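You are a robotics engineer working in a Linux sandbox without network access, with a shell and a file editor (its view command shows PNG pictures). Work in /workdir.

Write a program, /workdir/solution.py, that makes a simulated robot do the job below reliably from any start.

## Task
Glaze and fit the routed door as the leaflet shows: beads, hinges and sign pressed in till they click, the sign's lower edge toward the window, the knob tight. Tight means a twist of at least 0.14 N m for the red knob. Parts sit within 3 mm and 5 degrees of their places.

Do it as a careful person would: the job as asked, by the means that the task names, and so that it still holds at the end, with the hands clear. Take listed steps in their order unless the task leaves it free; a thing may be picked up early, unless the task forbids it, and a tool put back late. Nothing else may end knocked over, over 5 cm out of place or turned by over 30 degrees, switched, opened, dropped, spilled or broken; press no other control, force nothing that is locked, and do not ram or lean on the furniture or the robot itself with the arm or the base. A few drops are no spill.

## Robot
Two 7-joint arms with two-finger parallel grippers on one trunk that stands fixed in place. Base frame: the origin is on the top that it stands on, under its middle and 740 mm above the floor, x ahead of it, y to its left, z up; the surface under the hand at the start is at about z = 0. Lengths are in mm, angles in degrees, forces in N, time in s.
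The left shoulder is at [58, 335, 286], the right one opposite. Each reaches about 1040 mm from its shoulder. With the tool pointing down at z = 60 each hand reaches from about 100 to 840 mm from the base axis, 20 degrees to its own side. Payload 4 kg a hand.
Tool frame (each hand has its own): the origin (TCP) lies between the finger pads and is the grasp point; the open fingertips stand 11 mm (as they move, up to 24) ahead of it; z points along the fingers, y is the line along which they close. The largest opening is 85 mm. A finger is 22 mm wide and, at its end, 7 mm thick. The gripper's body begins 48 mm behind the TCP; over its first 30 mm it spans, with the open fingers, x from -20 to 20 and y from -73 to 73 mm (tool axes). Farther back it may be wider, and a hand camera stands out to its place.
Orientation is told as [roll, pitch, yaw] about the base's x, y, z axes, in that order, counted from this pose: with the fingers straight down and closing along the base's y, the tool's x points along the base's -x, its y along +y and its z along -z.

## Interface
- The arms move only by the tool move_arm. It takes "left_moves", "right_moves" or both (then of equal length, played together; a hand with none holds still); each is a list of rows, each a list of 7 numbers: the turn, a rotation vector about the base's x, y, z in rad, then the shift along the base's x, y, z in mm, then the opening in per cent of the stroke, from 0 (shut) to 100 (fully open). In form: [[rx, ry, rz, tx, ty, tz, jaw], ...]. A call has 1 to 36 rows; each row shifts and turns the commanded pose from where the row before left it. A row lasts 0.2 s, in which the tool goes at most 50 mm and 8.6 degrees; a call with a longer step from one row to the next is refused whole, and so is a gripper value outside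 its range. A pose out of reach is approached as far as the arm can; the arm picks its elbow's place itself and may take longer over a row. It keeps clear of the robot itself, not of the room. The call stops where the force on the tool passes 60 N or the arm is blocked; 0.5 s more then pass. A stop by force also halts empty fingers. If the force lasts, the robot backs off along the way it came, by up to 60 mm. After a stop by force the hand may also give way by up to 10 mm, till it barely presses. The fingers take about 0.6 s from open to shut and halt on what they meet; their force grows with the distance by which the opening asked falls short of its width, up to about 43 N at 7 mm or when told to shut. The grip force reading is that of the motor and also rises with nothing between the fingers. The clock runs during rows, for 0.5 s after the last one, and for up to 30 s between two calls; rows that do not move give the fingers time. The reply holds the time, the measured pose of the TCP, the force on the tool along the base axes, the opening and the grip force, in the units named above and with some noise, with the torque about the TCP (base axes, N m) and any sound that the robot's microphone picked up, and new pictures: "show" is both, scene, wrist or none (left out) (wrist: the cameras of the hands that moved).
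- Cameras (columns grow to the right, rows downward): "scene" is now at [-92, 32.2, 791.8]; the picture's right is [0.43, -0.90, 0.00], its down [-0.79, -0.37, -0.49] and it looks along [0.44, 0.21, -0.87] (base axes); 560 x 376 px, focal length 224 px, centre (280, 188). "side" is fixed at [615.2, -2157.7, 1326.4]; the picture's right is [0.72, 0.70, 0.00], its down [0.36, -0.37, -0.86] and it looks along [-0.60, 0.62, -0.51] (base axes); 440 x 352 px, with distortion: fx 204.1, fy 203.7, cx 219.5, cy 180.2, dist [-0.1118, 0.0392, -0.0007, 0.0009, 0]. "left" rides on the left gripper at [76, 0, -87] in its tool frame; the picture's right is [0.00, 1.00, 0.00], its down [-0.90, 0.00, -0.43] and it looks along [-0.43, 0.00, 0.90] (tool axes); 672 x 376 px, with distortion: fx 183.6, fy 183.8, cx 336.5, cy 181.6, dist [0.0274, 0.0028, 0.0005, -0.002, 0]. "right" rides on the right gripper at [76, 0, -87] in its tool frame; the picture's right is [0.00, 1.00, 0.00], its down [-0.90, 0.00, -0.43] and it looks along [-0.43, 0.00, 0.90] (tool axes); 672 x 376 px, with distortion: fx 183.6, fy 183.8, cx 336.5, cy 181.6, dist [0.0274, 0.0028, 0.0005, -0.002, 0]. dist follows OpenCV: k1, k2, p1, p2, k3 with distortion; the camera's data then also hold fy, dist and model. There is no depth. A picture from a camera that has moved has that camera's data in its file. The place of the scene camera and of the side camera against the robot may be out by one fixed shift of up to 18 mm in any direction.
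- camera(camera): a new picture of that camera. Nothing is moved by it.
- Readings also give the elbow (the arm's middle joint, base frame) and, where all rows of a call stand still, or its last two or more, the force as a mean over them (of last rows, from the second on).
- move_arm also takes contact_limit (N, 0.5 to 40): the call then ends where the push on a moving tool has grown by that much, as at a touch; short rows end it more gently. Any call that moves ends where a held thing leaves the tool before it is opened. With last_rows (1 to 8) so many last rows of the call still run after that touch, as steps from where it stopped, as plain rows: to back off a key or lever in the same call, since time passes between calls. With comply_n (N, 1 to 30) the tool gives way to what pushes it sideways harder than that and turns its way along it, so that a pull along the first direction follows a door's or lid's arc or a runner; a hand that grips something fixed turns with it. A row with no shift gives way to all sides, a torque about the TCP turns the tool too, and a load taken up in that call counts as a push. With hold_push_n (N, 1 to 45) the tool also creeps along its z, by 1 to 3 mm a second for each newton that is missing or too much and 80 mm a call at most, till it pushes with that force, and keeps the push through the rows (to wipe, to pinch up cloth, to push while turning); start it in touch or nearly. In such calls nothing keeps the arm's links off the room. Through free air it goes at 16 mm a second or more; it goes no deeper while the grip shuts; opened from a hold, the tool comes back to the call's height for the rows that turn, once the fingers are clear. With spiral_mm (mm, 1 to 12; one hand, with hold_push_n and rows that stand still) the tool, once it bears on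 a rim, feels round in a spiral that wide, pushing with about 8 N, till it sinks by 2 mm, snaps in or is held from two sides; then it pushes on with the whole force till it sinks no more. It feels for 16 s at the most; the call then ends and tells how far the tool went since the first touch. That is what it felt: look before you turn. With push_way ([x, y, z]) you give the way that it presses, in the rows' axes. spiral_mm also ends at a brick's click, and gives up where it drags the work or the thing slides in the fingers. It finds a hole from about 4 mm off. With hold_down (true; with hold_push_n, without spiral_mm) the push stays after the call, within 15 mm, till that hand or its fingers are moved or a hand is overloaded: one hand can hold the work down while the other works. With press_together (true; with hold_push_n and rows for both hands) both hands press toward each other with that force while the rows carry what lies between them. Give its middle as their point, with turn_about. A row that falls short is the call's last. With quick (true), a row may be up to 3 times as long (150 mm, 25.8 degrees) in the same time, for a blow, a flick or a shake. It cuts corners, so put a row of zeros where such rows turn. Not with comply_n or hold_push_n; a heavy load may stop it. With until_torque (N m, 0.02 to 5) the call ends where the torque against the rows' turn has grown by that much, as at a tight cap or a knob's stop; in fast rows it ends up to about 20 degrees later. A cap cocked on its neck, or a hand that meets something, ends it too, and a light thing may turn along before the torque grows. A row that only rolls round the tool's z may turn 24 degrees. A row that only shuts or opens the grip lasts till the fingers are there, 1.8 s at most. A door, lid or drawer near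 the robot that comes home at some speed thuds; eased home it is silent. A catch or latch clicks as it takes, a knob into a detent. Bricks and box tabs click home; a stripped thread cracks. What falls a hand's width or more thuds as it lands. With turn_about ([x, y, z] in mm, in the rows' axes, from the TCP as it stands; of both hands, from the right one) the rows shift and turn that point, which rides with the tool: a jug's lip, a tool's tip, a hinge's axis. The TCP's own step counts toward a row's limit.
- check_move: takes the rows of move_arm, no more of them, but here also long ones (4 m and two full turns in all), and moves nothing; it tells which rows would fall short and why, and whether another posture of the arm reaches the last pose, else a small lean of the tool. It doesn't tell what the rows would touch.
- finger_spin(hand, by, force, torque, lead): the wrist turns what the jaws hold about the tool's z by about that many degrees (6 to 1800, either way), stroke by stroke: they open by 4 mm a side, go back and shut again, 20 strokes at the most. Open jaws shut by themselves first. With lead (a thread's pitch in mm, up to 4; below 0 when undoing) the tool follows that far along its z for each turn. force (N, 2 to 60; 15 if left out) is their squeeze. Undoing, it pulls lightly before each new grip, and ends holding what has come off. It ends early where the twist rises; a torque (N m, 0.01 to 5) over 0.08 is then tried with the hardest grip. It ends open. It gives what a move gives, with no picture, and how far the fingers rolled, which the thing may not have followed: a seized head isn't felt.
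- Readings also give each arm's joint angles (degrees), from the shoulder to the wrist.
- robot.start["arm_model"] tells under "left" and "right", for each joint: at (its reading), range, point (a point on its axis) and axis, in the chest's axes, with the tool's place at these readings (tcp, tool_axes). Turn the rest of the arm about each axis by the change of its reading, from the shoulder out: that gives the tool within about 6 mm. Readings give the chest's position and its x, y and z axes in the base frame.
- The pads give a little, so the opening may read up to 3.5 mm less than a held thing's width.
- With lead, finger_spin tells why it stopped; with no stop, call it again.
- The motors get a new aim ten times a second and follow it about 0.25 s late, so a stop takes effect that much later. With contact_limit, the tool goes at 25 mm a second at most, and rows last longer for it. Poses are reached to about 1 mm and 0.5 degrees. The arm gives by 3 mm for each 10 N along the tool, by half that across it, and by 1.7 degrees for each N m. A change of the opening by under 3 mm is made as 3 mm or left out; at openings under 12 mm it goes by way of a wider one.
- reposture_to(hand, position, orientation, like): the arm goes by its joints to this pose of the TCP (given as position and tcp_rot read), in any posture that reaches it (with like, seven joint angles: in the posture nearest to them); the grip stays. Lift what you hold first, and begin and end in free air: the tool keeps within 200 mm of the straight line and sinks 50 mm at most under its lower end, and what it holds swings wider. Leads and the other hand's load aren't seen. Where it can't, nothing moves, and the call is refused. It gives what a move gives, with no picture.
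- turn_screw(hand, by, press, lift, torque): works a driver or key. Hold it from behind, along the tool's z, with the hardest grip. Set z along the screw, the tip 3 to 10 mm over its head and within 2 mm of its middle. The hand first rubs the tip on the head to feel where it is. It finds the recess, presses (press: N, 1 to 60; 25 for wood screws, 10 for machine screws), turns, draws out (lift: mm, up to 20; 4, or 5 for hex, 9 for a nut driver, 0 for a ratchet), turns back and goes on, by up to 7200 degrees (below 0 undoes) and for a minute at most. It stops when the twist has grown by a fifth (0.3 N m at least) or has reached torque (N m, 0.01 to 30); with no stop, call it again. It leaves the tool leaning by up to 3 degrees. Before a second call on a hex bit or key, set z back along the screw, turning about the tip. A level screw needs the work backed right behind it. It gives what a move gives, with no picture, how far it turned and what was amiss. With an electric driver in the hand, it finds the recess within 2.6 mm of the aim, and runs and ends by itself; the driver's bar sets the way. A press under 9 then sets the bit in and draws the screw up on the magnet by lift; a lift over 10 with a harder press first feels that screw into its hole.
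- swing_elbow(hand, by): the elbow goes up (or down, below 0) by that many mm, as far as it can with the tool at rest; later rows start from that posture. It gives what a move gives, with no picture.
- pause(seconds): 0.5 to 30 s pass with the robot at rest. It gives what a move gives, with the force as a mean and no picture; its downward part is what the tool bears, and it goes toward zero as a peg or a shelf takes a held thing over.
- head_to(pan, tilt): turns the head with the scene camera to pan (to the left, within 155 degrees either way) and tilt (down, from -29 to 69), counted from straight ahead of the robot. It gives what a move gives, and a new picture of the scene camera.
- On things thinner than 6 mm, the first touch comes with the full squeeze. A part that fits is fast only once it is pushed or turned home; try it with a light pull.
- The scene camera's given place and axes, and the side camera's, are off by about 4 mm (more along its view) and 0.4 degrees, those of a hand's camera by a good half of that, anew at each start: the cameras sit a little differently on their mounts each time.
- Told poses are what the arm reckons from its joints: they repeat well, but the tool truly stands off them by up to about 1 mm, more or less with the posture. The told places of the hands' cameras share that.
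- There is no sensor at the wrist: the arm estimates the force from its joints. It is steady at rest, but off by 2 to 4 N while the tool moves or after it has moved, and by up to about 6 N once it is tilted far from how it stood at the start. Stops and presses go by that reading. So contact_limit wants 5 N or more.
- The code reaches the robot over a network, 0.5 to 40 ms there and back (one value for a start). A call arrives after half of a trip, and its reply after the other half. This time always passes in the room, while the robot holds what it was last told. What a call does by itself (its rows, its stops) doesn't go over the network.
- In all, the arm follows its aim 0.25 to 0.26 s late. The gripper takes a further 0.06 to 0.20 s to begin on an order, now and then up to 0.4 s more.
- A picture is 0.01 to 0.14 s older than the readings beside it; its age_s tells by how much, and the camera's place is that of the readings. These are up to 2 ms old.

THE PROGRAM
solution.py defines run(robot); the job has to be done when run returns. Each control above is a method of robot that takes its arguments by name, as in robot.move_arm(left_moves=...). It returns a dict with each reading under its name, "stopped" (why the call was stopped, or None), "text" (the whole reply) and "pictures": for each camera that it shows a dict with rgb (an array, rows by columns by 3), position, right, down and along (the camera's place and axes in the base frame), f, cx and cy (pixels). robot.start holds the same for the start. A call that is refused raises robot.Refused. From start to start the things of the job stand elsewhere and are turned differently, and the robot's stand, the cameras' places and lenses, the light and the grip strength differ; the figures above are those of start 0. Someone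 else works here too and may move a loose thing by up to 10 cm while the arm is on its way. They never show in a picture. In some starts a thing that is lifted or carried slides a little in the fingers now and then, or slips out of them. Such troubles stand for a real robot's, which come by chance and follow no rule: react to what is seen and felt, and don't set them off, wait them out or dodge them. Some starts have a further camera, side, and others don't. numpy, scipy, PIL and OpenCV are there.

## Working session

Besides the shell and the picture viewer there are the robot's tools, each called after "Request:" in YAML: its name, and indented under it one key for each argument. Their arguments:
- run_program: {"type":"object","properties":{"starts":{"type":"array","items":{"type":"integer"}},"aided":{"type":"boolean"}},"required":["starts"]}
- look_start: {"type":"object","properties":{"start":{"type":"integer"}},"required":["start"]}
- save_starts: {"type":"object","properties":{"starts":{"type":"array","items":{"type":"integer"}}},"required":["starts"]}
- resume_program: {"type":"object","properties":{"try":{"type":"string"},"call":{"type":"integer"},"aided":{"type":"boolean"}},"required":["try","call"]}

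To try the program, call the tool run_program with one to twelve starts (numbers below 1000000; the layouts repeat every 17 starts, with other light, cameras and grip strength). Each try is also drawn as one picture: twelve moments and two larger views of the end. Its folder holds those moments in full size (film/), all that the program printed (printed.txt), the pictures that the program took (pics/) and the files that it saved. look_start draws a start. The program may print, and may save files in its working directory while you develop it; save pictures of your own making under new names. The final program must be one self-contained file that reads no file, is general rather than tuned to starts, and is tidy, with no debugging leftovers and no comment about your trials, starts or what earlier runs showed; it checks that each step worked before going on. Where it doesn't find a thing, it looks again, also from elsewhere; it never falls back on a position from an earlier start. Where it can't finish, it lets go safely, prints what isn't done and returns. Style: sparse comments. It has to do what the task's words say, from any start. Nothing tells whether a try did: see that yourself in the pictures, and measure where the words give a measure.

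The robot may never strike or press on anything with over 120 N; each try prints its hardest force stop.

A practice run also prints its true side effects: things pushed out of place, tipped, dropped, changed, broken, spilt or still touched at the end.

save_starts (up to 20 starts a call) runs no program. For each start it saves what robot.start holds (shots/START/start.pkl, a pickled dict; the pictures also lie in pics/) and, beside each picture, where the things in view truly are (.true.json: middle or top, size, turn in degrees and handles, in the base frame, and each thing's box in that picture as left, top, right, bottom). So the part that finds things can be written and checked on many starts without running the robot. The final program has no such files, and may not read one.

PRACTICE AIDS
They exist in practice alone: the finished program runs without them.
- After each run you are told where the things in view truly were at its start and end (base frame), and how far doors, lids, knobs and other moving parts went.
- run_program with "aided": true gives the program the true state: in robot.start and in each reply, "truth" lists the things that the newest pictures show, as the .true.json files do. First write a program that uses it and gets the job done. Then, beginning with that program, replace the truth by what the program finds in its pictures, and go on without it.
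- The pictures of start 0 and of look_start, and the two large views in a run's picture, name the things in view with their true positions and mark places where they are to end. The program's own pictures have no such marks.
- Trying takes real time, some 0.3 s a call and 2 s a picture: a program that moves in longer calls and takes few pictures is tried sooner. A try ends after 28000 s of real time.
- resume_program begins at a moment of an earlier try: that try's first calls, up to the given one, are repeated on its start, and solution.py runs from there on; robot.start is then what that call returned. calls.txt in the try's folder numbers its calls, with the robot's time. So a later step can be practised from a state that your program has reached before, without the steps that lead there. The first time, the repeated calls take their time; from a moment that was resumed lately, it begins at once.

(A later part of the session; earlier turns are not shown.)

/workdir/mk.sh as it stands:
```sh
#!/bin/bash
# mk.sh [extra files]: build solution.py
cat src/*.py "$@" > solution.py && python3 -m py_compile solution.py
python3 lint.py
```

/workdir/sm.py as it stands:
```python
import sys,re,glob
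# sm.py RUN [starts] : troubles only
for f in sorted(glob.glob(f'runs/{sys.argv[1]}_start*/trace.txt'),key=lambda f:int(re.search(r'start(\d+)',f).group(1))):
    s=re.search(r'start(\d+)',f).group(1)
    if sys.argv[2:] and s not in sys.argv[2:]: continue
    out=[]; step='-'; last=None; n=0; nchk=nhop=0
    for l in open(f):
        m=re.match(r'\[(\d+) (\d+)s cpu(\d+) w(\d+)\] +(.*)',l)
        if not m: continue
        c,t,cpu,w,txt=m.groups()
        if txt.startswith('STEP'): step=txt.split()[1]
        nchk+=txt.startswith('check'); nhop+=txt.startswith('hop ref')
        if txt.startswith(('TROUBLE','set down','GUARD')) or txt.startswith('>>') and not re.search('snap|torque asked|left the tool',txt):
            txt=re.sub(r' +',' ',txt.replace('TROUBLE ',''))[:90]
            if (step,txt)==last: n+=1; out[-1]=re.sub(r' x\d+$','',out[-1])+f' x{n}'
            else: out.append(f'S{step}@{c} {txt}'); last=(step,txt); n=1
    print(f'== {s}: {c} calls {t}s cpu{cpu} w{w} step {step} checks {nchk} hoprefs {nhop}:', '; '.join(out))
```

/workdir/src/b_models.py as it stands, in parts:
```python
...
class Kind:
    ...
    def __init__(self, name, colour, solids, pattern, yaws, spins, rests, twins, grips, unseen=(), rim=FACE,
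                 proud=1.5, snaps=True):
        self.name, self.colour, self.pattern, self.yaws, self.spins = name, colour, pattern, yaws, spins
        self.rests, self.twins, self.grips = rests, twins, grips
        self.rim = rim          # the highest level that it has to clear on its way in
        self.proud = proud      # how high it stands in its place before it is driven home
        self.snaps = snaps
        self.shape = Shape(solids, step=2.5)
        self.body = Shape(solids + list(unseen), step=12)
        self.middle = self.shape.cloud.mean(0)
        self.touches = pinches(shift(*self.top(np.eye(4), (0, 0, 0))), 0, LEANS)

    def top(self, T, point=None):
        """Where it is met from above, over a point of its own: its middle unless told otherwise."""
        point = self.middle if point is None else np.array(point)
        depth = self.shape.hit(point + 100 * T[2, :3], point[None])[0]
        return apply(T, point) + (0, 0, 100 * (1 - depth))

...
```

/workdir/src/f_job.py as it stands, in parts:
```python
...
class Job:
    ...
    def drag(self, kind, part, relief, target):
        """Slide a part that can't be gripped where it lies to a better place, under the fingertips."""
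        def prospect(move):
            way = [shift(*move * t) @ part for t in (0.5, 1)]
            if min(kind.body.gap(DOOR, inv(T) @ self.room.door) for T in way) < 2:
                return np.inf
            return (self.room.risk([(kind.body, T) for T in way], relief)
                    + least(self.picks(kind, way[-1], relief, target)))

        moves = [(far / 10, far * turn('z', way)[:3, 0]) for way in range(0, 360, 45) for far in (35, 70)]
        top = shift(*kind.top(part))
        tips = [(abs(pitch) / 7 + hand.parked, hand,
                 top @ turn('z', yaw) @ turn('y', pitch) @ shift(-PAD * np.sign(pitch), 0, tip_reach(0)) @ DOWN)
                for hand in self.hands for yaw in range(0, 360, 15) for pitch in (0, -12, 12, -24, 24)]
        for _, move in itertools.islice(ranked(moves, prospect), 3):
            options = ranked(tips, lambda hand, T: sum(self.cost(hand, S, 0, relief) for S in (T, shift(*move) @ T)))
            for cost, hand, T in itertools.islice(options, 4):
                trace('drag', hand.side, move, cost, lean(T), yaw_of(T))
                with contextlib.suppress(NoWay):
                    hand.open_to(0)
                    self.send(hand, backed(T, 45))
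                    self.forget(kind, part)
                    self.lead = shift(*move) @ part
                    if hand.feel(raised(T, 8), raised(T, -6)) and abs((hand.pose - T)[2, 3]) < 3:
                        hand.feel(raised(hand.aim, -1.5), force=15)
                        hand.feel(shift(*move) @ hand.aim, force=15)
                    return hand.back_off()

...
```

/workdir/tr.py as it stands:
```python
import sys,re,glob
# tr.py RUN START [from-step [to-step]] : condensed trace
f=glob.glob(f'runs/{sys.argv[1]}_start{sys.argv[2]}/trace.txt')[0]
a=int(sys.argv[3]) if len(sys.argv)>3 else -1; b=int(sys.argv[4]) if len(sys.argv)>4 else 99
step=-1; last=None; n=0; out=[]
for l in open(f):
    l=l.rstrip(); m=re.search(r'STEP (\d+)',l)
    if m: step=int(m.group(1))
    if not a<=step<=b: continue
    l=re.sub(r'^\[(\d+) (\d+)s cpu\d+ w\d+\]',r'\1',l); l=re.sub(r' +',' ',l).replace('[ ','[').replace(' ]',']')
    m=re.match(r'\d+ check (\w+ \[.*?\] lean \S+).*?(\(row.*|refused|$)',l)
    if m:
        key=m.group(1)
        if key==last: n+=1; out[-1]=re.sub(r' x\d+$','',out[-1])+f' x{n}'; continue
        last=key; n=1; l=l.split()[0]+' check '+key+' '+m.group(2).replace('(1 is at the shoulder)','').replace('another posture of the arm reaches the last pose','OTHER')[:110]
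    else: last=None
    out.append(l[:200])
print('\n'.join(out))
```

Request:
resume_program:
  try: "026_start6"
  call: 182

```text
start 6: the program ran to its end; ended at 423 s after 96 calls; force stops 0; side effects: none; picture: runs/027_start6/film.png
truly, at the start (base frame, mm): window pane middle [192.0, 440.0, 18.0], turned 177.0 degrees; long glazing bead middle [371.0, 20.0, 9.0], turned -1.0 degrees; long glazing bead middle [360.0, -34.0, 9.0], turned -8.0 degrees; short glazing bead middle [377.0, -126.0, 6.0], turned -158.0 degrees; short glazing bead middle [599.0, -99.0, 6.0], turned -102.0 degrees; first aid sign middle [191.0, 0.0, 6.0], turned -46.0 degrees; knock-in hinge middle [423.0, 427.0, 13.0], turned 177.0 degrees; knock-in hinge middle [502.0, 472.0, 13.0], turned 127.0 degrees; red knob middle [281.0, -163.0, 16.0], turned -101.0 degrees; end board middle [360.0, -266.0, 46.0], turned -90.0 degrees; end board middle [360.0, -310.0, 46.0], turned -90.0 degrees; leaflet middle [612.0, 161.0, 133.0], turned -93.0 degrees; routed door frame middle [350.0, 210.0, 21.0], turned -90.0 degrees; grooved shelf middle [360.0, -354.0, 42.0], turned -90.0 degrees; pane rest middle [284.0, 473.0, 7.0], turned 5.0 degrees; grooved shelf middle [360.0, -398.0, 42.0], turned -90.0 degrees
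truly, at the end (base frame, mm): window pane middle [350.0, 211.0, 21.0], turned 90.0 degrees; long glazing bead middle [403.0, 211.0, 25.0], turned 90.0 degrees; long glazing bead middle [299.0, 211.0, 25.0], turned 90.0 degrees; short glazing bead middle [377.0, -126.0, 6.0], turned -158.0 degrees; short glazing bead middle [351.0, 300.0, 25.0], turned -90.0 degrees; first aid sign middle [191.0, 0.0, 6.0], turned -46.0 degrees; knock-in hinge middle [423.0, 427.0, 13.0], turned 177.0 degrees; knock-in hinge middle [502.0, 472.0, 13.0], turned 127.0 degrees; routed door frame middle [351.0, 211.0, 21.0], turned -90.0 degrees; pane rest middle [284.0, 473.0, 7.0], turned 5.0 degrees; leaflet middle [612.0, 161.0, 133.0], turned -93.0 degrees; guard rail middle [245.0, -680.0, 6.0], turned 0.0 degrees; guard rail middle [200.0, -585.0, 6.0], turned 0.0 degrees; hinge block middle [390.0, 600.0, 8.0], turned -90.0 degrees; plain side middle [360.0, -486.0, 41.0], turned 180.0 degrees; guard rail middle [200.0, -775.0, 6.0], turned 0.0 degrees
```

```bash
cd /workdir; python3 tr.py 027 6 | grep -v swivel; cat lint.py
```

```text
0 STEP 3 short bead
15 found short bead [599.85 -98.5 5.5] [12.3 121.17 121.17] like 0.97 [501, 502, 503] 2.68
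15 drag right [-24.75 -24.75 0.] 3.43 24.00 75.00
28 TROUBLE the short bead could not be reached
40 found short bead [587.09 -111.18 5.5] [12.49 121.07 121.07] like 0.95 [504, 505, 506] 2.80
40 pick right cost 29.89 lean 26.00 offset 34 fits False 31
46 pregrasp 507 [-1.24 0.22 -0.56 0.07 0.01 -0.14] like 0.95 0.98
49 shut 17.20 off [-0.83 -0.65 -0.11]
49 handover [370. 0. 95.] offset 0 pitch 0.00
65 swung 508 [0.19 0.71 -1.01 0.03 0.18 -0.11] like [np.float64(0.89), np.float64(0.98)]
67 pregrasp 510 [-1.04 0.23 -0.27 0.01 -0.01 -0.1] like 0.86 0.89
70 shut 11.20 off [0.46 -0.3 -1.5]
86 in hand 511 [-0. 0.01 -0.18] like 0.89 0.89
86 door [-0.98 -2.1 0.05] 0.07
88 in -1 [0.09 -0.16 -0.14 0. 0.02 0.]
89 wall -2.32 stopped in row 10 (left hand): the force
91 down [-1.99 2.44 1.6] stopped in row 8 (left hand): the force
93 side [-2.17 -2.46 2.6]
94 >> heard: snap
94 end [-1.92 -2.13 -1. 0.3 0.1 -0.]
import ast,builtins,symtable
src=open('/workdir/solution.py').read()
tree=ast.parse(src)
attrs={n.attr for n in ast.walk(tree) if isinstance(n,ast.Attribute) and isinstance(n.ctx,ast.Store)}|{n.name for n in ast.walk(tree) if isinstance(n,(ast.FunctionDef,ast.ClassDef))}
odd={n.attr for n in ast.walk(tree) if isinstance(n,ast.Attribute) and isinstance(n.ctx,ast.Load) and isinstance(n.value,ast.Name) and n.value.id in('self','hand','giver','taker','kind','view','job','load','grip','other')}-attrs-{'LEVELS','fits','grip','kind','offset','sure','width'}
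if odd: print('attrs',odd)
top=symtable.symtable(src,'s','exec'); g={s.get_name() for s in top.get_symbols() if s.is_assigned() or s.is_imported() or s.is_namespace()}
def walk(t):
    for s in t.get_symbols():
        if s.is_global() and s.is_referenced() and s.get_name() not in g and not hasattr(builtins,s.get_name()): print('undefined',s.get_name(),t.get_name())
    for c in t.get_children(): walk(c)
walk(top)
```

```bash
cd /workdir; sed -i 's/def top(self/def summit(self/; s/self\.top(np/self.summit(np/' src/b_models.py; sed -i 's/kind\.top(part)/kind.summit(part)/' src/f_job.py; ./mk.sh dev.py; cp -r src old/src_028
```

```text
(no output)
```

Request:
run_program:
  starts: [18,22,23,27,32,13,14,16,26,19,21,24]

```text
start 18: the program ran to its end; ended at 2226 s after 1091 calls; force stops 0; side effects: none; picture: runs/028_start18/film.png
truly, at the start (base frame, mm): window pane middle [115.0, 583.0, 22.0], turned 6.0 degrees; long glazing bead middle [246.0, 120.0, 9.0], turned 2.0 degrees; long glazing bead middle [289.0, 61.0, 9.0], turned -2.0 degrees; short glazing bead middle [470.0, 0.0, 6.0], turned -171.0 degrees; knock-in hinge middle [298.0, 547.0, 13.0], turned -106.0 degrees; knock-in hinge middle [376.0, 580.0, 13.0], turned 125.0 degrees; red knob middle [375.0, -137.0, 16.0], turned 95.0 degrees; leaflet middle [529.0, -580.0, 133.0], turned -90.0 degrees; hinge side middle [260.0, -335.0, 47.0], turned 180.0 degrees; grooved shelf middle [260.0, -298.0, 42.0], turned -90.0 degrees; plain side middle [260.0, -386.0, 41.0], turned 180.0 degrees; grooved shelf middle [260.0, -254.0, 42.0], turned -90.0 degrees; leaflet middle [501.0, 288.0, 133.0], turned -90.0 degrees; hinge block middle [290.0, 700.0, 8.0], turned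 -90.0 degrees; end board middle [260.0, -210.0, 46.0], turned -90.0 degrees; board stand middle [260.0, -276.0, 15.0], turned -90.0 degrees
truly, at the end (base frame, mm): window pane middle [251.0, 309.0, 21.0], turned -90.0 degrees; long glazing bead middle [303.0, 309.0, 25.0], turned -90.0 degrees; long glazing bead middle [198.0, 309.0, 25.0], turned -90.0 degrees; short glazing bead middle [250.0, 220.0, 25.0], turned 90.0 degrees; short glazing bead middle [251.0, 399.0, 25.0], turned -90.0 degrees; first aid sign middle [251.0, 432.0, 27.0], turned -90.0 degrees; knock-in hinge middle [337.0, 394.0, 31.0], turned -90.0 degrees; knock-in hinge middle [337.0, 224.0, 31.0], turned -90.0 degrees; red knob middle [171.0, 310.0, 40.0], turned 88.0 degrees; hinge block middle [290.0, 700.0, 8.0], turned -90.0 degrees; guard rail middle [145.0, -580.0, 6.0], turned 0.0 degrees; pane rest middle [138.0, 574.0, 7.0], turned 0.0 degrees; guard rail middle [100.0, -675.0, 6.0], turned 0.0 degrees; door rest middle [260.0, -845.0, 9.0], turned 0.0 degrees; leaflet middle [529.0, -580.0, 133.0], turned -90.0 degrees; guard rail middle [100.0, -485.0, 6.0], turned 0.0 degrees

start 22: the program ran to its end; ended at 990 s after 544 calls; force stops 0; side effects: none; picture: runs/028_start22/film.png
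truly, at the start (base frame, mm): window pane middle [250.0, 552.0, 21.0], turned -172.0 degrees; long glazing bead middle [178.0, 350.0, 6.0], turned -97.0 degrees; long glazing bead middle [124.0, 86.0, 6.0], turned -79.0 degrees; short glazing bead middle [308.0, 14.0, 6.0], turned -6.0 degrees; short glazing bead middle [419.0, -56.0, 6.0], turned 83.0 degrees; first aid sign middle [423.0, 73.0, 6.0], turned 112.0 degrees; knock-in hinge middle [214.0, 736.0, 13.0], turned 154.0 degrees; knock-in hinge middle [487.0, 592.0, 13.0], turned 88.0 degrees; red knob middle [230.0, -18.0, 16.0], turned 158.0 degrees; pane rest middle [316.0, 576.0, 7.0], turned 6.0 degrees; end board middle [360.0, -166.0, 46.0], turned -90.0 degrees; hinge block middle [390.0, 700.0, 8.0], turned -90.0 degrees; end board middle [360.0, -210.0, 46.0], turned -90.0 degrees; routed door frame middle [350.0, 310.0, 21.0], turned -90.0 degrees; grooved shelf middle [360.0, -254.0, 42.0], turned -90.0 degrees; leaflet middle [613.0, 290.0, 133.0], turned -86.0 degrees
truly, at the end (base frame, mm): window pane middle [351.0, 309.0, 21.0], turned 90.0 degrees; long glazing bead middle [298.0, 310.0, 25.0], turned 90.0 degrees; short glazing bead middle [350.0, 399.0, 25.0], turned -90.0 degrees; short glazing bead middle [350.0, 220.0, 25.0], turned 90.0 degrees; first aid sign middle [350.0, 433.0, 27.0], turned -90.0 degrees; knock-in hinge middle [436.0, 225.0, 31.0], turned -90.0 degrees; red knob middle [270.0, 310.0, 40.0], turned -151.0 degrees; guard rail middle [200.0, -675.0, 6.0], turned 0.0 degrees; guard rail middle [245.0, -580.0, 6.0], turned 0.0 degrees; pane rest middle [316.0, 576.0, 7.0], turned 6.0 degrees; hinge block middle [390.0, 700.0, 8.0], turned -90.0 degrees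; guard rail middle [200.0, -485.0, 6.0], turned 0.0 degrees; door rest middle [360.0, -845.0, 9.0], turned 0.0 degrees; plain side middle [360.0, -386.0, 41.0], turned 180.0 degrees; hinge side middle [360.0, -335.0, 47.0], turned 180.0 degrees; leaflet middle [628.0, -580.0, 133.0], turned -90.0 degrees

start 23: the program ran to its end; ended at 950 s after 499 calls; force stops 0; side effects: none; picture: runs/028_start23/film.png
truly, at the start (base frame, mm): window pane middle [193.0, 440.0, 18.0], turned 177.0 degrees; long glazing bead middle [371.0, 20.0, 9.0], turned -1.0 degrees; long glazing bead middle [360.0, -34.0, 9.0], turned -8.0 degrees; short glazing bead middle [377.0, -126.0, 6.0], turned -158.0 degrees; short glazing bead middle [599.0, -99.0, 6.0], turned -102.0 degrees; first aid sign middle [191.0, 0.0, 6.0], turned -46.0 degrees; knock-in hinge middle [423.0, 427.0, 13.0], turned 177.0 degrees; knock-in hinge middle [502.0, 472.0, 13.0], turned 127.0 degrees; red knob middle [281.0, -163.0, 16.0], turned -101.0 degrees; hinge block middle [390.0, 600.0, 8.0], turned -90.0 degrees; end board middle [360.0, -266.0, 46.0], turned -90.0 degrees; leaflet middle [613.0, 161.0, 133.0], turned -93.0 degrees; routed door frame middle [350.0, 210.0, 21.0], turned -90.0 degrees; pane rest middle [284.0, 473.0, 7.0], turned 5.0 degrees; end board middle [360.0, -310.0, 46.0], turned -90.0 degrees; grooved shelf middle [360.0, -354.0, 42.0], turned -90.0 degrees
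truly, at the end (base frame, mm): window pane middle [350.0, 209.0, 21.0], turned 89.0 degrees; long glazing bead middle [402.0, 209.0, 25.0], turned 90.0 degrees; long glazing bead middle [298.0, 210.0, 25.0], turned -91.0 degrees; short glazing bead middle [349.0, 120.0, 25.0], turned -90.0 degrees; short glazing bead middle [351.0, 299.0, 25.0], turned -90.0 degrees; first aid sign middle [351.0, 333.0, 27.0], turned -91.0 degrees; knock-in hinge middle [437.0, 294.0, 31.0], turned -90.0 degrees; knock-in hinge middle [436.0, 124.0, 31.0], turned -91.0 degrees; red knob middle [270.0, 210.0, 40.0], turned -154.0 degrees; guard rail middle [245.0, -680.0, 6.0], turned 0.0 degrees; guard rail middle [200.0, -585.0, 6.0], turned 0.0 degrees; plain side middle [360.0, -486.0, 41.0], turned 180.0 degrees; guard rail middle [200.0, -775.0, 6.0], turned 0.0 degrees; hinge block middle [390.0, 600.0, 8.0], turned -90.0 degrees; pane rest middle [285.0, 473.0, 7.0], turned 5.0 degrees; hinge side middle [360.0, -435.0, 47.0], turned 180.0 degrees

start 27: the program crashed; ended at 1275 s after 1086 calls; force stops 0; side effects: none; picture: runs/028_start27/film.png
truly, at the start (base frame, mm): window pane middle [343.0, 481.0, 22.0], turned -2.0 degrees; long glazing bead middle [286.0, 29.0, 6.0], turned -176.0 degrees; long glazing bead middle [177.0, 287.0, 6.0], turned 80.0 degrees; short glazing bead middle [475.0, -188.0, 6.0], turned 82.0 degrees; short glazing bead middle [421.0, -64.0, 6.0], turned -41.0 degrees; first aid sign middle [275.0, -65.0, 6.0], turned -150.0 degrees; knock-in hinge middle [339.0, 594.0, 13.0], turned 11.0 degrees; knock-in hinge middle [536.0, 638.0, 19.0], turned 94.0 degrees; red knob middle [168.0, -143.0, 16.0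], turned 33.0 degrees; pane rest middle [343.0, 481.0, 7.0], turned -2.0 degrees; routed door frame middle [350.0, 210.0, 21.0], turned -90.0 degrees; hinge block middle [455.0, 635.0, 8.0], turned -79.0 degrees; leaflet middle [616.0, 256.0, 133.0], turned -86.0 degrees; end board middle [360.0, -266.0, 46.0], turned -90.0 degrees; end board middle [360.0, -310.0, 46.0], turned -90.0 degrees
truly, at the end (base frame, mm): window pane middle [350.0, 209.0, 21.0], turned 90.0 degrees; long glazing bead middle [401.0, 209.0, 25.0], turned 90.0 degrees; long glazing bead middle [297.0, 209.0, 25.0], turned -90.0 degrees; short glazing bead middle [349.0, 298.0, 25.0], turned -90.0 degrees; short glazing bead middle [349.0, 120.0, 25.0], turned 90.0 degrees; first aid sign middle [349.0, 332.0, 27.0], turned -90.0 degrees; knock-in hinge middle [347.0, 80.0, 34.0], turned 179.0 degrees; knock-in hinge middle [345.0, 77.0, 62.0], turned -2.0 degrees; red knob middle [168.0, -143.0, 16.0], turned 33.0 degrees; pane rest middle [339.0, 480.0, 7.0], turned -2.0 degrees; hinge block middle [455.0, 635.0, 8.0], turned -79.0 degrees
dev guard

start 32: the program ran to its end; ended at 609 s after 386 calls; force stops 0; side effects: none; picture: runs/028_start32/film.png
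truly, at the start (base frame, mm): window pane middle [712.0, 298.0, 16.0], turned 33.0 degrees; long glazing bead middle [146.0, 14.0, 9.0], turned -34.0 degrees; long glazing bead middle [165.0, 318.0, 6.0], turned 51.0 degrees; short glazing bead middle [306.0, -206.0, 6.0], turned 68.0 degrees; first aid sign middle [-20.0, 152.0, 6.0], turned -15.0 degrees; knock-in hinge middle [482.0, 585.0, 13.0], turned -15.0 degrees; knock-in hinge middle [671.0, 539.0, 13.0], turned 42.0 degrees; red knob middle [243.0, -151.0, 16.0], turned -19.0 degrees; leaflet middle [492.0, 9.0, 133.0], turned -135.0 degrees; pane rest middle [516.0, 368.0, 7.0], turned -45.0 degrees; routed door frame middle [325.0, 184.0, 21.0], turned -135.0 degrees; hinge block middle [643.0, 405.0, 8.0], turned -129.0 degrees
truly, at the end (base frame, mm): window pane middle [324.0, 183.0, 21.0], turned -135.0 degrees; long glazing bead middle [288.0, 221.0, 25.0], turned -135.0 degrees; long glazing bead middle [361.0, 148.0, 25.0], turned 45.0 degrees; short glazing bead middle [68.0, -133.0, 6.0], turned 55.0 degrees; short glazing bead middle [388.0, 247.0, 25.0], turned -135.0 degrees; first aid sign middle [-20.0, 152.0, 6.0], turned -15.0 degrees; red knob middle [243.0, -151.0, 16.0], turned -19.0 degrees; end board middle [-4.0, -160.0, 46.0], turned -135.0 degrees; end board middle [-35.0, -191.0, 46.0], turned -135.0 degrees; grooved shelf middle [-66.0, -222.0, 42.0], turned -135.0 degrees; board stand middle [-82.0, -238.0, 15.0], turned -135.0 degrees; grooved shelf middle [-98.0, -253.0, 42.0], turned -135.0 degrees; leaflet middle [492.0, 9.0, 133.0], turned -135.0 degrees; hinge side middle [-124.0, -279.0, 47.0], turned 135.0 degrees; plain side middle [-160.0, -315.0, 41.0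], turned 135.0 degrees; routed door frame middle [324.0, 184.0, 21.0], turned -135.0 degrees
Stopped: found no way on with the part in hand. Not done: short bead, sign, hinge, hinge, knob.

start 13: the program ran to its end; ended at 928 s after 501 calls; force stops 0; side effects: none; picture: runs/028_start13/film.png
truly, at the start (base frame, mm): window pane middle [301.0, 582.0, 22.0], turned 0.0 degrees; long glazing bead middle [342.0, 105.0, 9.0], turned 9.0 degrees; long glazing bead middle [454.0, 37.0, 6.0], turned 13.0 degrees; short glazing bead middle [528.0, -31.0, 6.0], turned -88.0 degrees; short glazing bead middle [364.0, -65.0, 6.0], turned 86.0 degrees; first aid sign middle [159.0, 41.0, 6.0], turned -57.0 degrees; knock-in hinge middle [240.0, 685.0, 13.0], turned -120.0 degrees; knock-in hinge middle [567.0, 689.0, 13.0], turned -152.0 degrees; red knob middle [305.0, 15.0, 16.0], turned -166.0 degrees; hinge block middle [390.0, 700.0, 8.0], turned -90.0 degrees; pane rest middle [301.0, 582.0, 7.0], turned 0.0 degrees; end board middle [360.0, -166.0, 46.0], turned -90.0 degrees; leaflet middle [600.0, 362.0, 133.0], turned -82.0 degrees; routed door frame middle [350.0, 310.0, 21.0], turned -90.0 degrees; end board middle [360.0, -210.0, 46.0], turned -90.0 degrees; grooved shelf middle [360.0, -254.0, 42.0], turned -90.0 degrees
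truly, at the end (base frame, mm): window pane middle [351.0, 309.0, 21.0], turned 90.0 degrees; long glazing bead middle [403.0, 310.0, 25.0], turned 90.0 degrees; long glazing bead middle [298.0, 310.0, 25.0], turned 90.0 degrees; short glazing bead middle [351.0, 399.0, 25.0], turned -90.0 degrees; short glazing bead middle [350.0, 221.0, 25.0], turned 90.0 degrees; first aid sign middle [351.0, 433.0, 27.0], turned -90.0 degrees; knock-in hinge middle [437.0, 224.0, 31.0], turned -90.0 degrees; knock-in hinge middle [437.0, 394.0, 31.0], turned -90.0 degrees; red knob middle [270.0, 310.0, 40.0], turned -91.0 degrees; guard rail middle [200.0, -675.0, 6.0], turned 0.0 degrees; guard rail middle [245.0, -580.0, 6.0], turned 0.0 degrees; pane rest middle [301.0, 582.0, 7.0], turned 0.0 degrees; hinge block middle [390.0, 700.0, 8.0], turned -90.0 degrees; guard rail middle [200.0, -485.0, 6.0], turned 0.0 degrees; door rest middle [360.0, -845.0, 9.0], turned 0.0 degrees; plain side middle [360.0, -386.0, 41.0], turned 180.0 degrees

start 14: the program ran to its end; ended at 1528 s after 1045 calls; force stops 0; side effects: none; picture: runs/028_start14/film.png
truly, at the start (base frame, mm): window pane middle [512.0, 569.0, 21.0], turned 177.0 degrees; long glazing bead middle [295.0, 131.0, 6.0], turned -177.0 degrees; long glazing bead middle [340.0, 45.0, 6.0], turned -177.0 degrees; short glazing bead middle [397.0, -33.0, 6.0], turned -113.0 degrees; short glazing bead middle [165.0, -82.0, 6.0], turned 114.0 degrees; first aid sign middle [78.0, 114.0, 6.0], turned 135.0 degrees; knock-in hinge middle [181.0, 402.0, 13.0], turned -86.0 degrees; knock-in hinge middle [307.0, 827.0, 13.0], turned 81.0 degrees; red knob middle [238.0, -18.0, 16.0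], turned -86.0 degrees; end board middle [360.0, -166.0, 46.0], turned -90.0 degrees; pane rest middle [447.0, 551.0, 7.0], turned -2.0 degrees; leaflet middle [603.0, 225.0, 133.0], turned -87.0 degrees; end board middle [360.0, -210.0, 46.0], turned -90.0 degrees; routed door frame middle [350.0, 310.0, 21.0], turned -90.0 degrees; grooved shelf middle [360.0, -254.0, 42.0], turned -90.0 degrees; hinge block middle [390.0, 700.0, 8.0], turned -90.0 degrees
truly, at the end (base frame, mm): window pane middle [350.0, 310.0, 21.0], turned 90.0 degrees; long glazing bead middle [401.0, 311.0, 25.0], turned 90.0 degrees; long glazing bead middle [297.0, 311.0, 25.0], turned -90.0 degrees; short glazing bead middle [349.0, 221.0, 25.0], turned -90.0 degrees; short glazing bead middle [349.0, 400.0, 25.0], turned -90.0 degrees; first aid sign middle [349.0, 434.0, 27.0], turned -90.0 degrees; knock-in hinge middle [436.0, 396.0, 31.0], turned -90.0 degrees; knock-in hinge middle [349.0, 193.0, 34.0], turned 0.0 degrees; red knob middle [238.0, -18.0, 16.0], turned -86.0 degrees; guard rail middle [200.0, -675.0, 6.0], turned 0.0 degrees; guard rail middle [245.0, -580.0, 6.0], turned 0.0 degrees; hinge block middle [390.0, 700.0, 8.0], turned -90.0 degrees; guard rail middle [200.0, -485.0, 6.0], turned 0.0 degrees; pane rest middle [447.0, 551.0, 7.0], turned -2.0 degrees; door rest middle [360.0, -845.0, 9.0], turned 0.0 degrees; plain side middle [360.0, -386.0, 41.0], turned 180.0 degrees
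Stopped: the hinge would not stay in its place. Not done: hinge, knob.

start 16: the program ran to its end; ended at 1119 s after 595 calls; force stops 0; side effects: none; picture: runs/028_start16/film.png
truly, at the start (base frame, mm): window pane middle [210.0, 442.0, 22.0], turned -90.0 degrees; long glazing bead middle [175.0, -109.0, 6.0], turned 76.0 degrees; long glazing bead middle [373.0, -103.0, 6.0], turned -175.0 degrees; short glazing bead middle [376.0, -214.0, 6.0], turned 69.0 degrees; short glazing bead middle [285.0, -199.0, 6.0], turned 164.0 degrees; knock-in hinge middle [508.0, 573.0, 13.0], turned 49.0 degrees; knock-in hinge middle [414.0, 591.0, 13.0], turned 106.0 degrees; red knob middle [549.0, -244.0, 16.0], turned -67.0 degrees; leaflet middle [560.0, 155.0, 133.0], turned -85.0 degrees; routed door frame middle [300.0, 160.0, 21.0], turned -90.0 degrees; end board middle [310.0, -316.0, 46.0], turned -90.0 degrees; pane rest middle [231.0, 420.0, 7.0], turned -1.0 degrees; hinge block middle [268.0, 545.0, 8.0], turned -91.0 degrees; end board middle [310.0, -360.0, 46.0], turned -90.0 degrees
truly, at the end (base frame, mm): window pane middle [301.0, 159.0, 21.0], turned -90.0 degrees; long glazing bead middle [352.0, 160.0, 25.0], turned 90.0 degrees; long glazing bead middle [248.0, 160.0, 25.0], turned 90.0 degrees; short glazing bead middle [299.0, 71.0, 25.0], turned -90.0 degrees; short glazing bead middle [301.0, 249.0, 25.0], turned 90.0 degrees; first aid sign middle [301.0, 283.0, 27.0], turned -90.0 degrees; knock-in hinge middle [387.0, 244.0, 31.0], turned -90.0 degrees; knock-in hinge middle [386.0, 74.0, 31.0], turned -90.0 degrees; red knob middle [220.0, 161.0, 40.0], turned 58.0 degrees; pane rest middle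 [231.0, 420.0, 7.0], turned -1.0 degrees; plain side middle [310.0, -536.0, 41.0], turned 180.0 degrees; hinge side middle [310.0, -485.0, 47.0], turned 180.0 degrees; guard rail middle [150.0, -635.0, 6.0], turned 0.0 degrees; guard rail middle [195.0, -730.0, 6.0], turned 0.0 degrees; grooved shelf middle [310.0, -448.0, 42.0], turned -90.0 degrees; guard rail middle [150.0, -825.0, 6.0], turned 0.0 degrees

start 26: the program ran to its end; ended at 884 s after 458 calls; force stops 0; side effects: none; picture: runs/028_start26/film.png
truly, at the start (base frame, mm): window pane middle [277.0, 408.0, 22.0], turned -170.0 degrees; long glazing bead middle [307.0, -44.0, 9.0], turned -5.0 degrees; long glazing bead middle [330.0, -100.0, 9.0], turned 0.0 degrees; short glazing bead middle [341.0, -182.0, 6.0], turned -137.0 degrees; short glazing bead middle [160.0, -125.0, 6.0], turned 68.0 degrees; first aid sign middle [67.0, -108.0, 6.0], turned -11.0 degrees; knock-in hinge middle [154.0, 597.0, 13.0], turned -130.0 degrees; knock-in hinge middle [456.0, 569.0, 13.0], turned -164.0 degrees; red knob middle [423.0, -145.0, 16.0], turned 139.0 degrees; leaflet middle [555.0, 111.0, 133.0], turned -87.0 degrees; routed door frame middle [300.0, 160.0, 21.0], turned -90.0 degrees; hinge block middle [340.0, 550.0, 8.0], turned -90.0 degrees; pane rest middle [301.0, 433.0, 7.0], turned 21.0 degrees; end board middle [310.0, -316.0, 46.0], turned -90.0 degrees; end board middle [310.0, -360.0, 46.0], turned -90.0 degrees
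truly, at the end (base frame, mm): window pane middle [300.0, 160.0, 21.0], turned 90.0 degrees; long glazing bead middle [352.0, 160.0, 25.0], turned 90.0 degrees; long glazing bead middle [247.0, 160.0, 25.0], turned 90.0 degrees; short glazing bead middle [300.0, 249.0, 25.0], turned -90.0 degrees; short glazing bead middle [299.0, 71.0, 25.0], turned 90.0 degrees; first aid sign middle [300.0, 283.0, 27.0], turned -90.0 degrees; knock-in hinge middle [386.0, 75.0, 31.0], turned -90.0 degrees; knock-in hinge middle [386.0, 245.0, 31.0], turned -90.0 degrees; red knob middle [220.0, 161.0, 40.0], turned 148.0 degrees; hinge block middle [340.0, 550.0, 8.0], turned -90.0 degrees; pane rest middle [301.0, 433.0, 7.0], turned 21.0 degrees; plain side middle [310.0, -536.0, 41.0], turned 180.0 degrees; hinge side middle [310.0, -485.0, 47.0], turned 180.0 degrees; guard rail middle [150.0, -635.0, 6.0], turned 0.0 degrees; guard rail middle [195.0, -730.0, 6.0], turned 0.0 degrees; grooved shelf middle [310.0, -448.0, 42.0], turned -90.0 degrees

start 19: the program ran to its end; ended at 1278 s after 738 calls; force stops 0; side effects: none; picture: runs/028_start19/film.png
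truly, at the start (base frame, mm): window pane middle [300.0, 463.0, 22.0], turned 3.0 degrees; long glazing bead middle [395.0, 0.0, 9.0], turned -4.0 degrees; long glazing bead middle [390.0, -36.0, 9.0], turned 0.0 degrees; short glazing bead middle [214.0, -143.0, 6.0], turned -158.0 degrees; short glazing bead middle [460.0, -171.0, 6.0], turned 106.0 degrees; first aid sign middle [359.0, -150.0, 6.0], turned 168.0 degrees; knock-in hinge middle [349.0, 628.0, 20.0], turned -128.0 degrees; knock-in hinge middle [436.0, 465.0, 13.0], turned 81.0 degrees; hinge block middle [386.0, 584.0, 8.0], turned -86.0 degrees; pane rest middle [300.0, 463.0, 7.0], turned 3.0 degrees; routed door frame middle [350.0, 210.0, 21.0], turned -90.0 degrees; leaflet middle [630.0, 178.0, 133.0], turned -91.0 degrees; end board middle [360.0, -266.0, 46.0], turned -90.0 degrees; end board middle [360.0, -310.0, 46.0], turned -90.0 degrees
truly, at the end (base frame, mm): window pane middle [349.0, 208.0, 21.0], turned 90.0 degrees; long glazing bead middle [402.0, 209.0, 25.0], turned 90.0 degrees; long glazing bead middle [297.0, 209.0, 25.0], turned 90.0 degrees; short glazing bead middle [349.0, 120.0, 25.0], turned 90.0 degrees; short glazing bead middle [350.0, 298.0, 25.0], turned 90.0 degrees; first aid sign middle [350.0, 332.0, 27.0], turned -90.0 degrees; knock-in hinge middle [436.0, 124.0, 31.0], turned -90.0 degrees; red knob middle [270.0, 210.0, 40.0], turned 28.0 degrees; guard rail middle [245.0, -680.0, 6.0], turned 0.0 degrees; guard rail middle [200.0, -585.0, 6.0], turned 0.0 degrees; plain side middle [360.0, -486.0, 41.0], turned 180.0 degrees; guard rail middle [200.0, -775.0, 6.0], turned 0.0 degrees; hinge block middle [386.0, 584.0, 8.0], turned -86.0 degrees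; hinge side middle [360.0, -435.0, 47.0], turned 180.0 degrees; grooved shelf middle [360.0, -398.0, 42.0], turned -90.0 degrees; grooved shelf middle [360.0, -354.0, 42.0], turned -90.0 degrees

start 21: the program ran to its end; ended at 990 s after 531 calls; force stops 0; side effects: none; picture: runs/028_start21/film.png
truly, at the start (base frame, mm): window pane middle [284.0, 412.0, 22.0], turned -11.0 degrees; long glazing bead middle [303.0, -60.0, 9.0], turned -1.0 degrees; long glazing bead middle [307.0, -111.0, 9.0], turned -1.0 degrees; short glazing bead middle [309.0, -220.0, 6.0], turned -129.0 degrees; knock-in hinge middle [554.0, 431.0, 13.0], turned -104.0 degrees; knock-in hinge middle [537.0, 572.0, 13.0], turned 65.0 degrees; leaflet middle [564.0, 61.0, 133.0], turned -87.0 degrees; routed door frame middle [300.0, 160.0, 21.0], turned -90.0 degrees; hinge block middle [340.0, 550.0, 8.0], turned -90.0 degrees; pane rest middle [284.0, 412.0, 7.0], turned -11.0 degrees; end board middle [310.0, -316.0, 46.0], turned -90.0 degrees; end board middle [310.0, -360.0, 46.0], turned -90.0 degrees
truly, at the end (base frame, mm): window pane middle [299.0, 158.0, 21.0], turned -90.0 degrees; long glazing bead middle [352.0, 159.0, 25.0], turned 90.0 degrees; long glazing bead middle [247.0, 159.0, 25.0], turned 90.0 degrees; short glazing bead middle [300.0, 248.0, 25.0], turned 90.0 degrees; short glazing bead middle [299.0, 70.0, 25.0], turned 90.0 degrees; first aid sign middle [300.0, 282.0, 27.0], turned -90.0 degrees; knock-in hinge middle [386.0, 244.0, 31.0], turned -90.0 degrees; knock-in hinge middle [386.0, 74.0, 31.0], turned -90.0 degrees; hinge block middle [340.0, 550.0, 8.0], turned -90.0 degrees; pane rest middle [284.0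, 412.0, 7.0], turned -11.0 degrees; plain side middle [310.0, -536.0, 41.0], turned 180.0 degrees; hinge side middle [310.0, -485.0, 47.0], turned 180.0 degrees; guard rail middle [150.0, -635.0, 6.0], turned 0.0 degrees; guard rail middle [195.0, -730.0, 6.0], turned 0.0 degrees; grooved shelf middle [310.0, -448.0, 42.0], turned -90.0 degrees; grooved shelf middle [310.0, -404.0, 42.0], turned -90.0 degrees

start 24: the program ran to its end; ended at 1027 s after 568 calls; force stops 0; side effects: none; picture: runs/028_start24/film.png
truly, at the start (base frame, mm): window pane middle [231.0, 429.0, 17.0], turned 4.0 degrees; long glazing bead middle [236.0, -53.0, 6.0], turned -9.0 degrees; long glazing bead middle [463.0, -97.0, 6.0], turned 177.0 degrees; short glazing bead middle [477.0, -247.0, 6.0], turned 114.0 degrees; short glazing bead middle [168.0, -233.0, 6.0], turned -126.0 degrees; first aid sign middle [322.0, -188.0, 6.0], turned -32.0 degrees; knock-in hinge middle [571.0, 506.0, 13.0], turned 111.0 degrees; pane rest middle [352.0, 426.0, 7.0], turned 7.0 degrees; leaflet middle [537.0, 195.0, 133.0], turned -90.0 degrees; routed door frame middle [300.0, 160.0, 21.0], turned -90.0 degrees; hinge block middle [254.0, 564.0, 8.0], turned -90.0 degrees; end board middle [310.0, -316.0, 46.0], turned -90.0 degrees; end board middle [310.0, -360.0, 46.0], turned -90.0 degrees
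truly, at the end (base frame, mm): window pane middle [299.0, 160.0, 21.0], turned -90.0 degrees; long glazing bead middle [247.0, 159.0, 25.0], turned 90.0 degrees; long glazing bead middle [352.0, 159.0, 25.0], turned 90.0 degrees; short glazing bead middle [300.0, 248.0, 25.0], turned -90.0 degrees; short glazing bead middle [299.0, 70.0, 25.0], turned 90.0 degrees; first aid sign middle [300.0, 282.0, 27.0], turned -90.0 degrees; knock-in hinge middle [386.0, 74.0, 31.0], turned -90.0 degrees; knock-in hinge middle [386.0, 244.0, 31.0], turned -90.0 degrees; red knob middle [220.0, 160.0, 40.0], turned -91.0 degrees; hinge block middle [254.0, 564.0, 8.0], turned -90.0 degrees; plain side middle [310.0, -536.0, 41.0], turned 180.0 degrees; pane rest middle [352.0, 426.0, 7.0], turned 7.0 degrees; hinge side middle [310.0, -485.0, 47.0], turned 180.0 degrees; guard rail middle [150.0, -635.0, 6.0], turned 0.0 degrees; guard rail middle [195.0, -730.0, 6.0], turned 0.0 degrees; grooved shelf middle [310.0, -448.0, 42.0], turned -90.0 degrees
```

```bash
cd /workdir; python3 sm.py 028 2>&1 | cut -c1-170 | head -120
```

```text
== 13: 501 calls 928s cpu67 w22 step 8 checks 0 hoprefs 0: S0@78 >> the left tool went since the first touch: [-1.5, -0.8, -5.6]; S3@203 the short bead has moved
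== 14: 1045 calls 1528s cpu220 w36 step 7 checks 0 hoprefs 0: S1@101 the long bead has moved; S4@357 the short bead slipped out of the left hand; S4@383 the short bead sl
== 16: 595 calls 1119s cpu60 w26 step 8 checks 0 hoprefs 0: S5@429 >> the right tool went since the first touch: [0.7, 2.0, 0.1]
== 18: 1091 calls 2226s cpu99 w51 step 8 checks 0 hoprefs 0: S3@179 the short bead slipped out of the right hand; S3@194 set down; S3@276 the short bead slipped out of th
== 19: 738 calls 1278s cpu79 w30 step 8 checks 0 hoprefs 0: S1@98 the long bead slipped out of the left hand x2; S8@475 the knob slipped out of the left hand; S8@509 set 
== 21: 531 calls 990s cpu50 w23 step 8 checks 0 hoprefs 0: S5@354 >> the right tool went since the first touch: [0.6, 1.3, -0.3]; S6@389 set down
== 22: 544 calls 990s cpu57 w23 step 8 checks 0 hoprefs 0: S8@490 >> the right tool went since the first touch: [0.5, 1.6, -0.1]
== 23: 499 calls 950s cpu78 w23 step 8 checks 0 hoprefs 0: S3@189 the short bead could not be reached
== 24: 568 calls 1027s cpu63 w24 step 8 checks 0 hoprefs 0: 
== 26: 458 calls 884s cpu46 w20 step 8 checks 0 hoprefs 0: 
== 27: 1085 calls 1271s cpu171 w36 step 6 checks 200 hoprefs 1: S1@101 a finger met something beside the long bead x2; S1@142 the long bead slipped out of the left hand; 
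== 32: 385 calls 609s cpu86 w14 step 4 checks 8 hoprefs 1: S1@121 the long bead slipped out of the right hand; S3@255 the short bead could not be reached; S4@382 set down
```

```bash
cd /workdir; python3 tr.py 028 27 6 | grep -v swivel | grep -v '^[0-9]* check' | cut -c1-170 | head -70; python3 tr.py 028 27 6 | grep check | cut -c1-330 | awk 'NR%25==1'
```

```text
489 STEP 6 hinge
499 found hinge [340.59 583.51 10.16] [-21.84 17.97 99.32] like 0.90 [72, 73, 74]
499 pick left cost 2.67 lean 18.80 offset 0 fits True 54
499 pick left cost 4.32 lean 12.80 offset 0 fits True 54
502 pregrasp 75 [-0.14 0.46 0.15 -0.06 -0.04 -0.34] like 0.93 0.93
505 shut 40.00 off [-0.29 -0.09 0.92]
507 TROUBLE the hinge slipped out of the left hand
526 found hinge [359.78 498.98 12.27] [112.11 -115.66 23.83] like 0.85 [79, 80, 81]
526 pick left cost 130.16 lean 0.00 offset 0 fits False 62
529 pregrasp 82 [-1.01 -0.09 -0.13 0. -0.04 -0.48] like 0.93 0.95
532 shut 48.00 off [-0.18 -0.37 1.67]
532 set down
550 found hinge [348.67 70.07 36.27] [-113.8 -114.25 -24.19] like 0.82 [83, 84, 85]
550 pick left cost 100.06 lean 0.00 offset 0 fits False 62
553 pregrasp 86 [0.68 0.41 0.12 -0. 0.01 -0.6] like 0.93 0.93
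556 shut 48.00 off [0.65 -0.01 0.43]
556 set down
570 found hinge [348. 70.81 36.27] [-113.97 -114.11 -24.22] like 0.83 [87, 88, 89]
570 pick left cost 100.06 lean 0.00 offset 0 fits False 62
573 pregrasp 90 [-1.05 0.26 0.11 -0. 0. 0.96] like 0.86 0.85
576 shut 47.70 off [0.18 -0.23 -0.88]
576 set down
590 found hinge [348.36 68.77 36.27] [-114.14 -113.96 -24.26] like 0.81 [91, 92, 93]
590 pick left cost 100.06 lean 0.00 offset 0 fits False 62
593 pregrasp 94 [0.85 -0.15 0.11 0. 0.03 -0.84] like 0.90 0.89
596 shut 48.00 off [-0.47 0.57 0.22]
596 set down
610 found hinge [348.16 70.3 36.27] [-114.3 -113.82 -24.29] like 0.82 [95, 96, 97]
610 pick left cost 100.06 lean 0.00 offset 0 fits False 62
613 pregrasp 98 [0.67 0.4 0.1 -0. 0.01 -0.51] like 0.88 0.85
616 shut 48.00 off [-0.18 -0.21 0.]
616 set down
630 found hinge [347.57 70.33 36.27] [-113.89 -114.17 -24.21] like 0.82 [99, 100, 101]
630 pick left cost 100.06 lean 0.00 offset 0 fits False 62
634 pregrasp 102 [-0.8 -0.15 0.11 -0. 0.01 0.51] like 0.92 0.91
637 shut 48.00 off [0.22 0.21 -0.09]
637 set down
651 found hinge [348.21 68.46 36.27] [-114.71 -113.47 -24.38] like 0.81 [103, 104, 105]
651 pick left cost 100.06 lean 0.00 offset 0 fits False 62
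654 pregrasp 106 [0.98 0.08 0.1 0. 0.01 -0.41] like 0.90 0.88
657 shut 48.00 off [-0.14 -0.73 -0.1]
657 set down
671 found hinge [347.75 71.98 36.27] [-114.26 -113.86 -24.29] like 0.83 [107, 108, 109]
671 pick left cost 100.06 lean 0.00 offset 0 fits False 62
674 pregrasp 110 [0.89 0.06 0.16 -0. 0.03 -0.12] like 0.98 0.95
677 shut 48.00 off [0.16 0.28 0.36]
677 set down
691 found hinge [348.41 70.31 36.27] [-114.29 -113.83 -24.29] like 0.82 [111, 112, 113]
691 pick left cost 100.06 lean 0.00 offset 0 fits False 62
694 pregrasp 114 [0.48 0.38 0.07 0. -0. -0.3] like 0.86 0.85
697 shut 48.00 off [-0.39 0.63 -0.12]
697 set down
722 found hinge [535.01 637.74 8.35] [-74.3 -2.98 -159.35] like 0.90 [118, 119, 120]
722 pick left cost 64.02 lean 2.00 offset 0 fits False 62
725 pregrasp 121 [0.19 -0.02 -0.07 0.01 -0.01 0.13] like 0.91 0.92
728 shut 48.00 off [-0.28 -0.28 -0.14]
728 set down
752 found hinge [347.79 70.25 38.41] [-115.61 -118.9 -37.82] like 0.81 [125, 126, 127]
752 pick left cost 103.30 lean 11.13 offset 0 fits False 62
755 pregrasp 128 [0.53 0.62 -0.11 0.03 0.32 1.74] like 0.95 0.95
758 shut 53.80 off [1.18 0.48 -0.75]
760 TROUBLE the grip on the hinge failed
857 hop refused right [-109.59 -541.47 213.44] [162. 10. -4. 124. 6. 64. -43.] [-139. 9. 0. 117. -10. 64. -32.]
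1004 joints right [22. 99. 177.] [142. 65. 96. 91. -51. 95. 53.]
1016 joints right [47. 116. 172.] [138. 63. 91. 89. -49. 92. 172.]
1020 joints right [-65. 249. 128.] [128. 71. 77. 50. -55. 100. 142.]
1085 GUARD
801 check left [503.63 238.57 293.] lean 0.00 (row 13: the arm would meet the robot's body; short by 73.0 mm and 13.0 degrees; OTHER)
```

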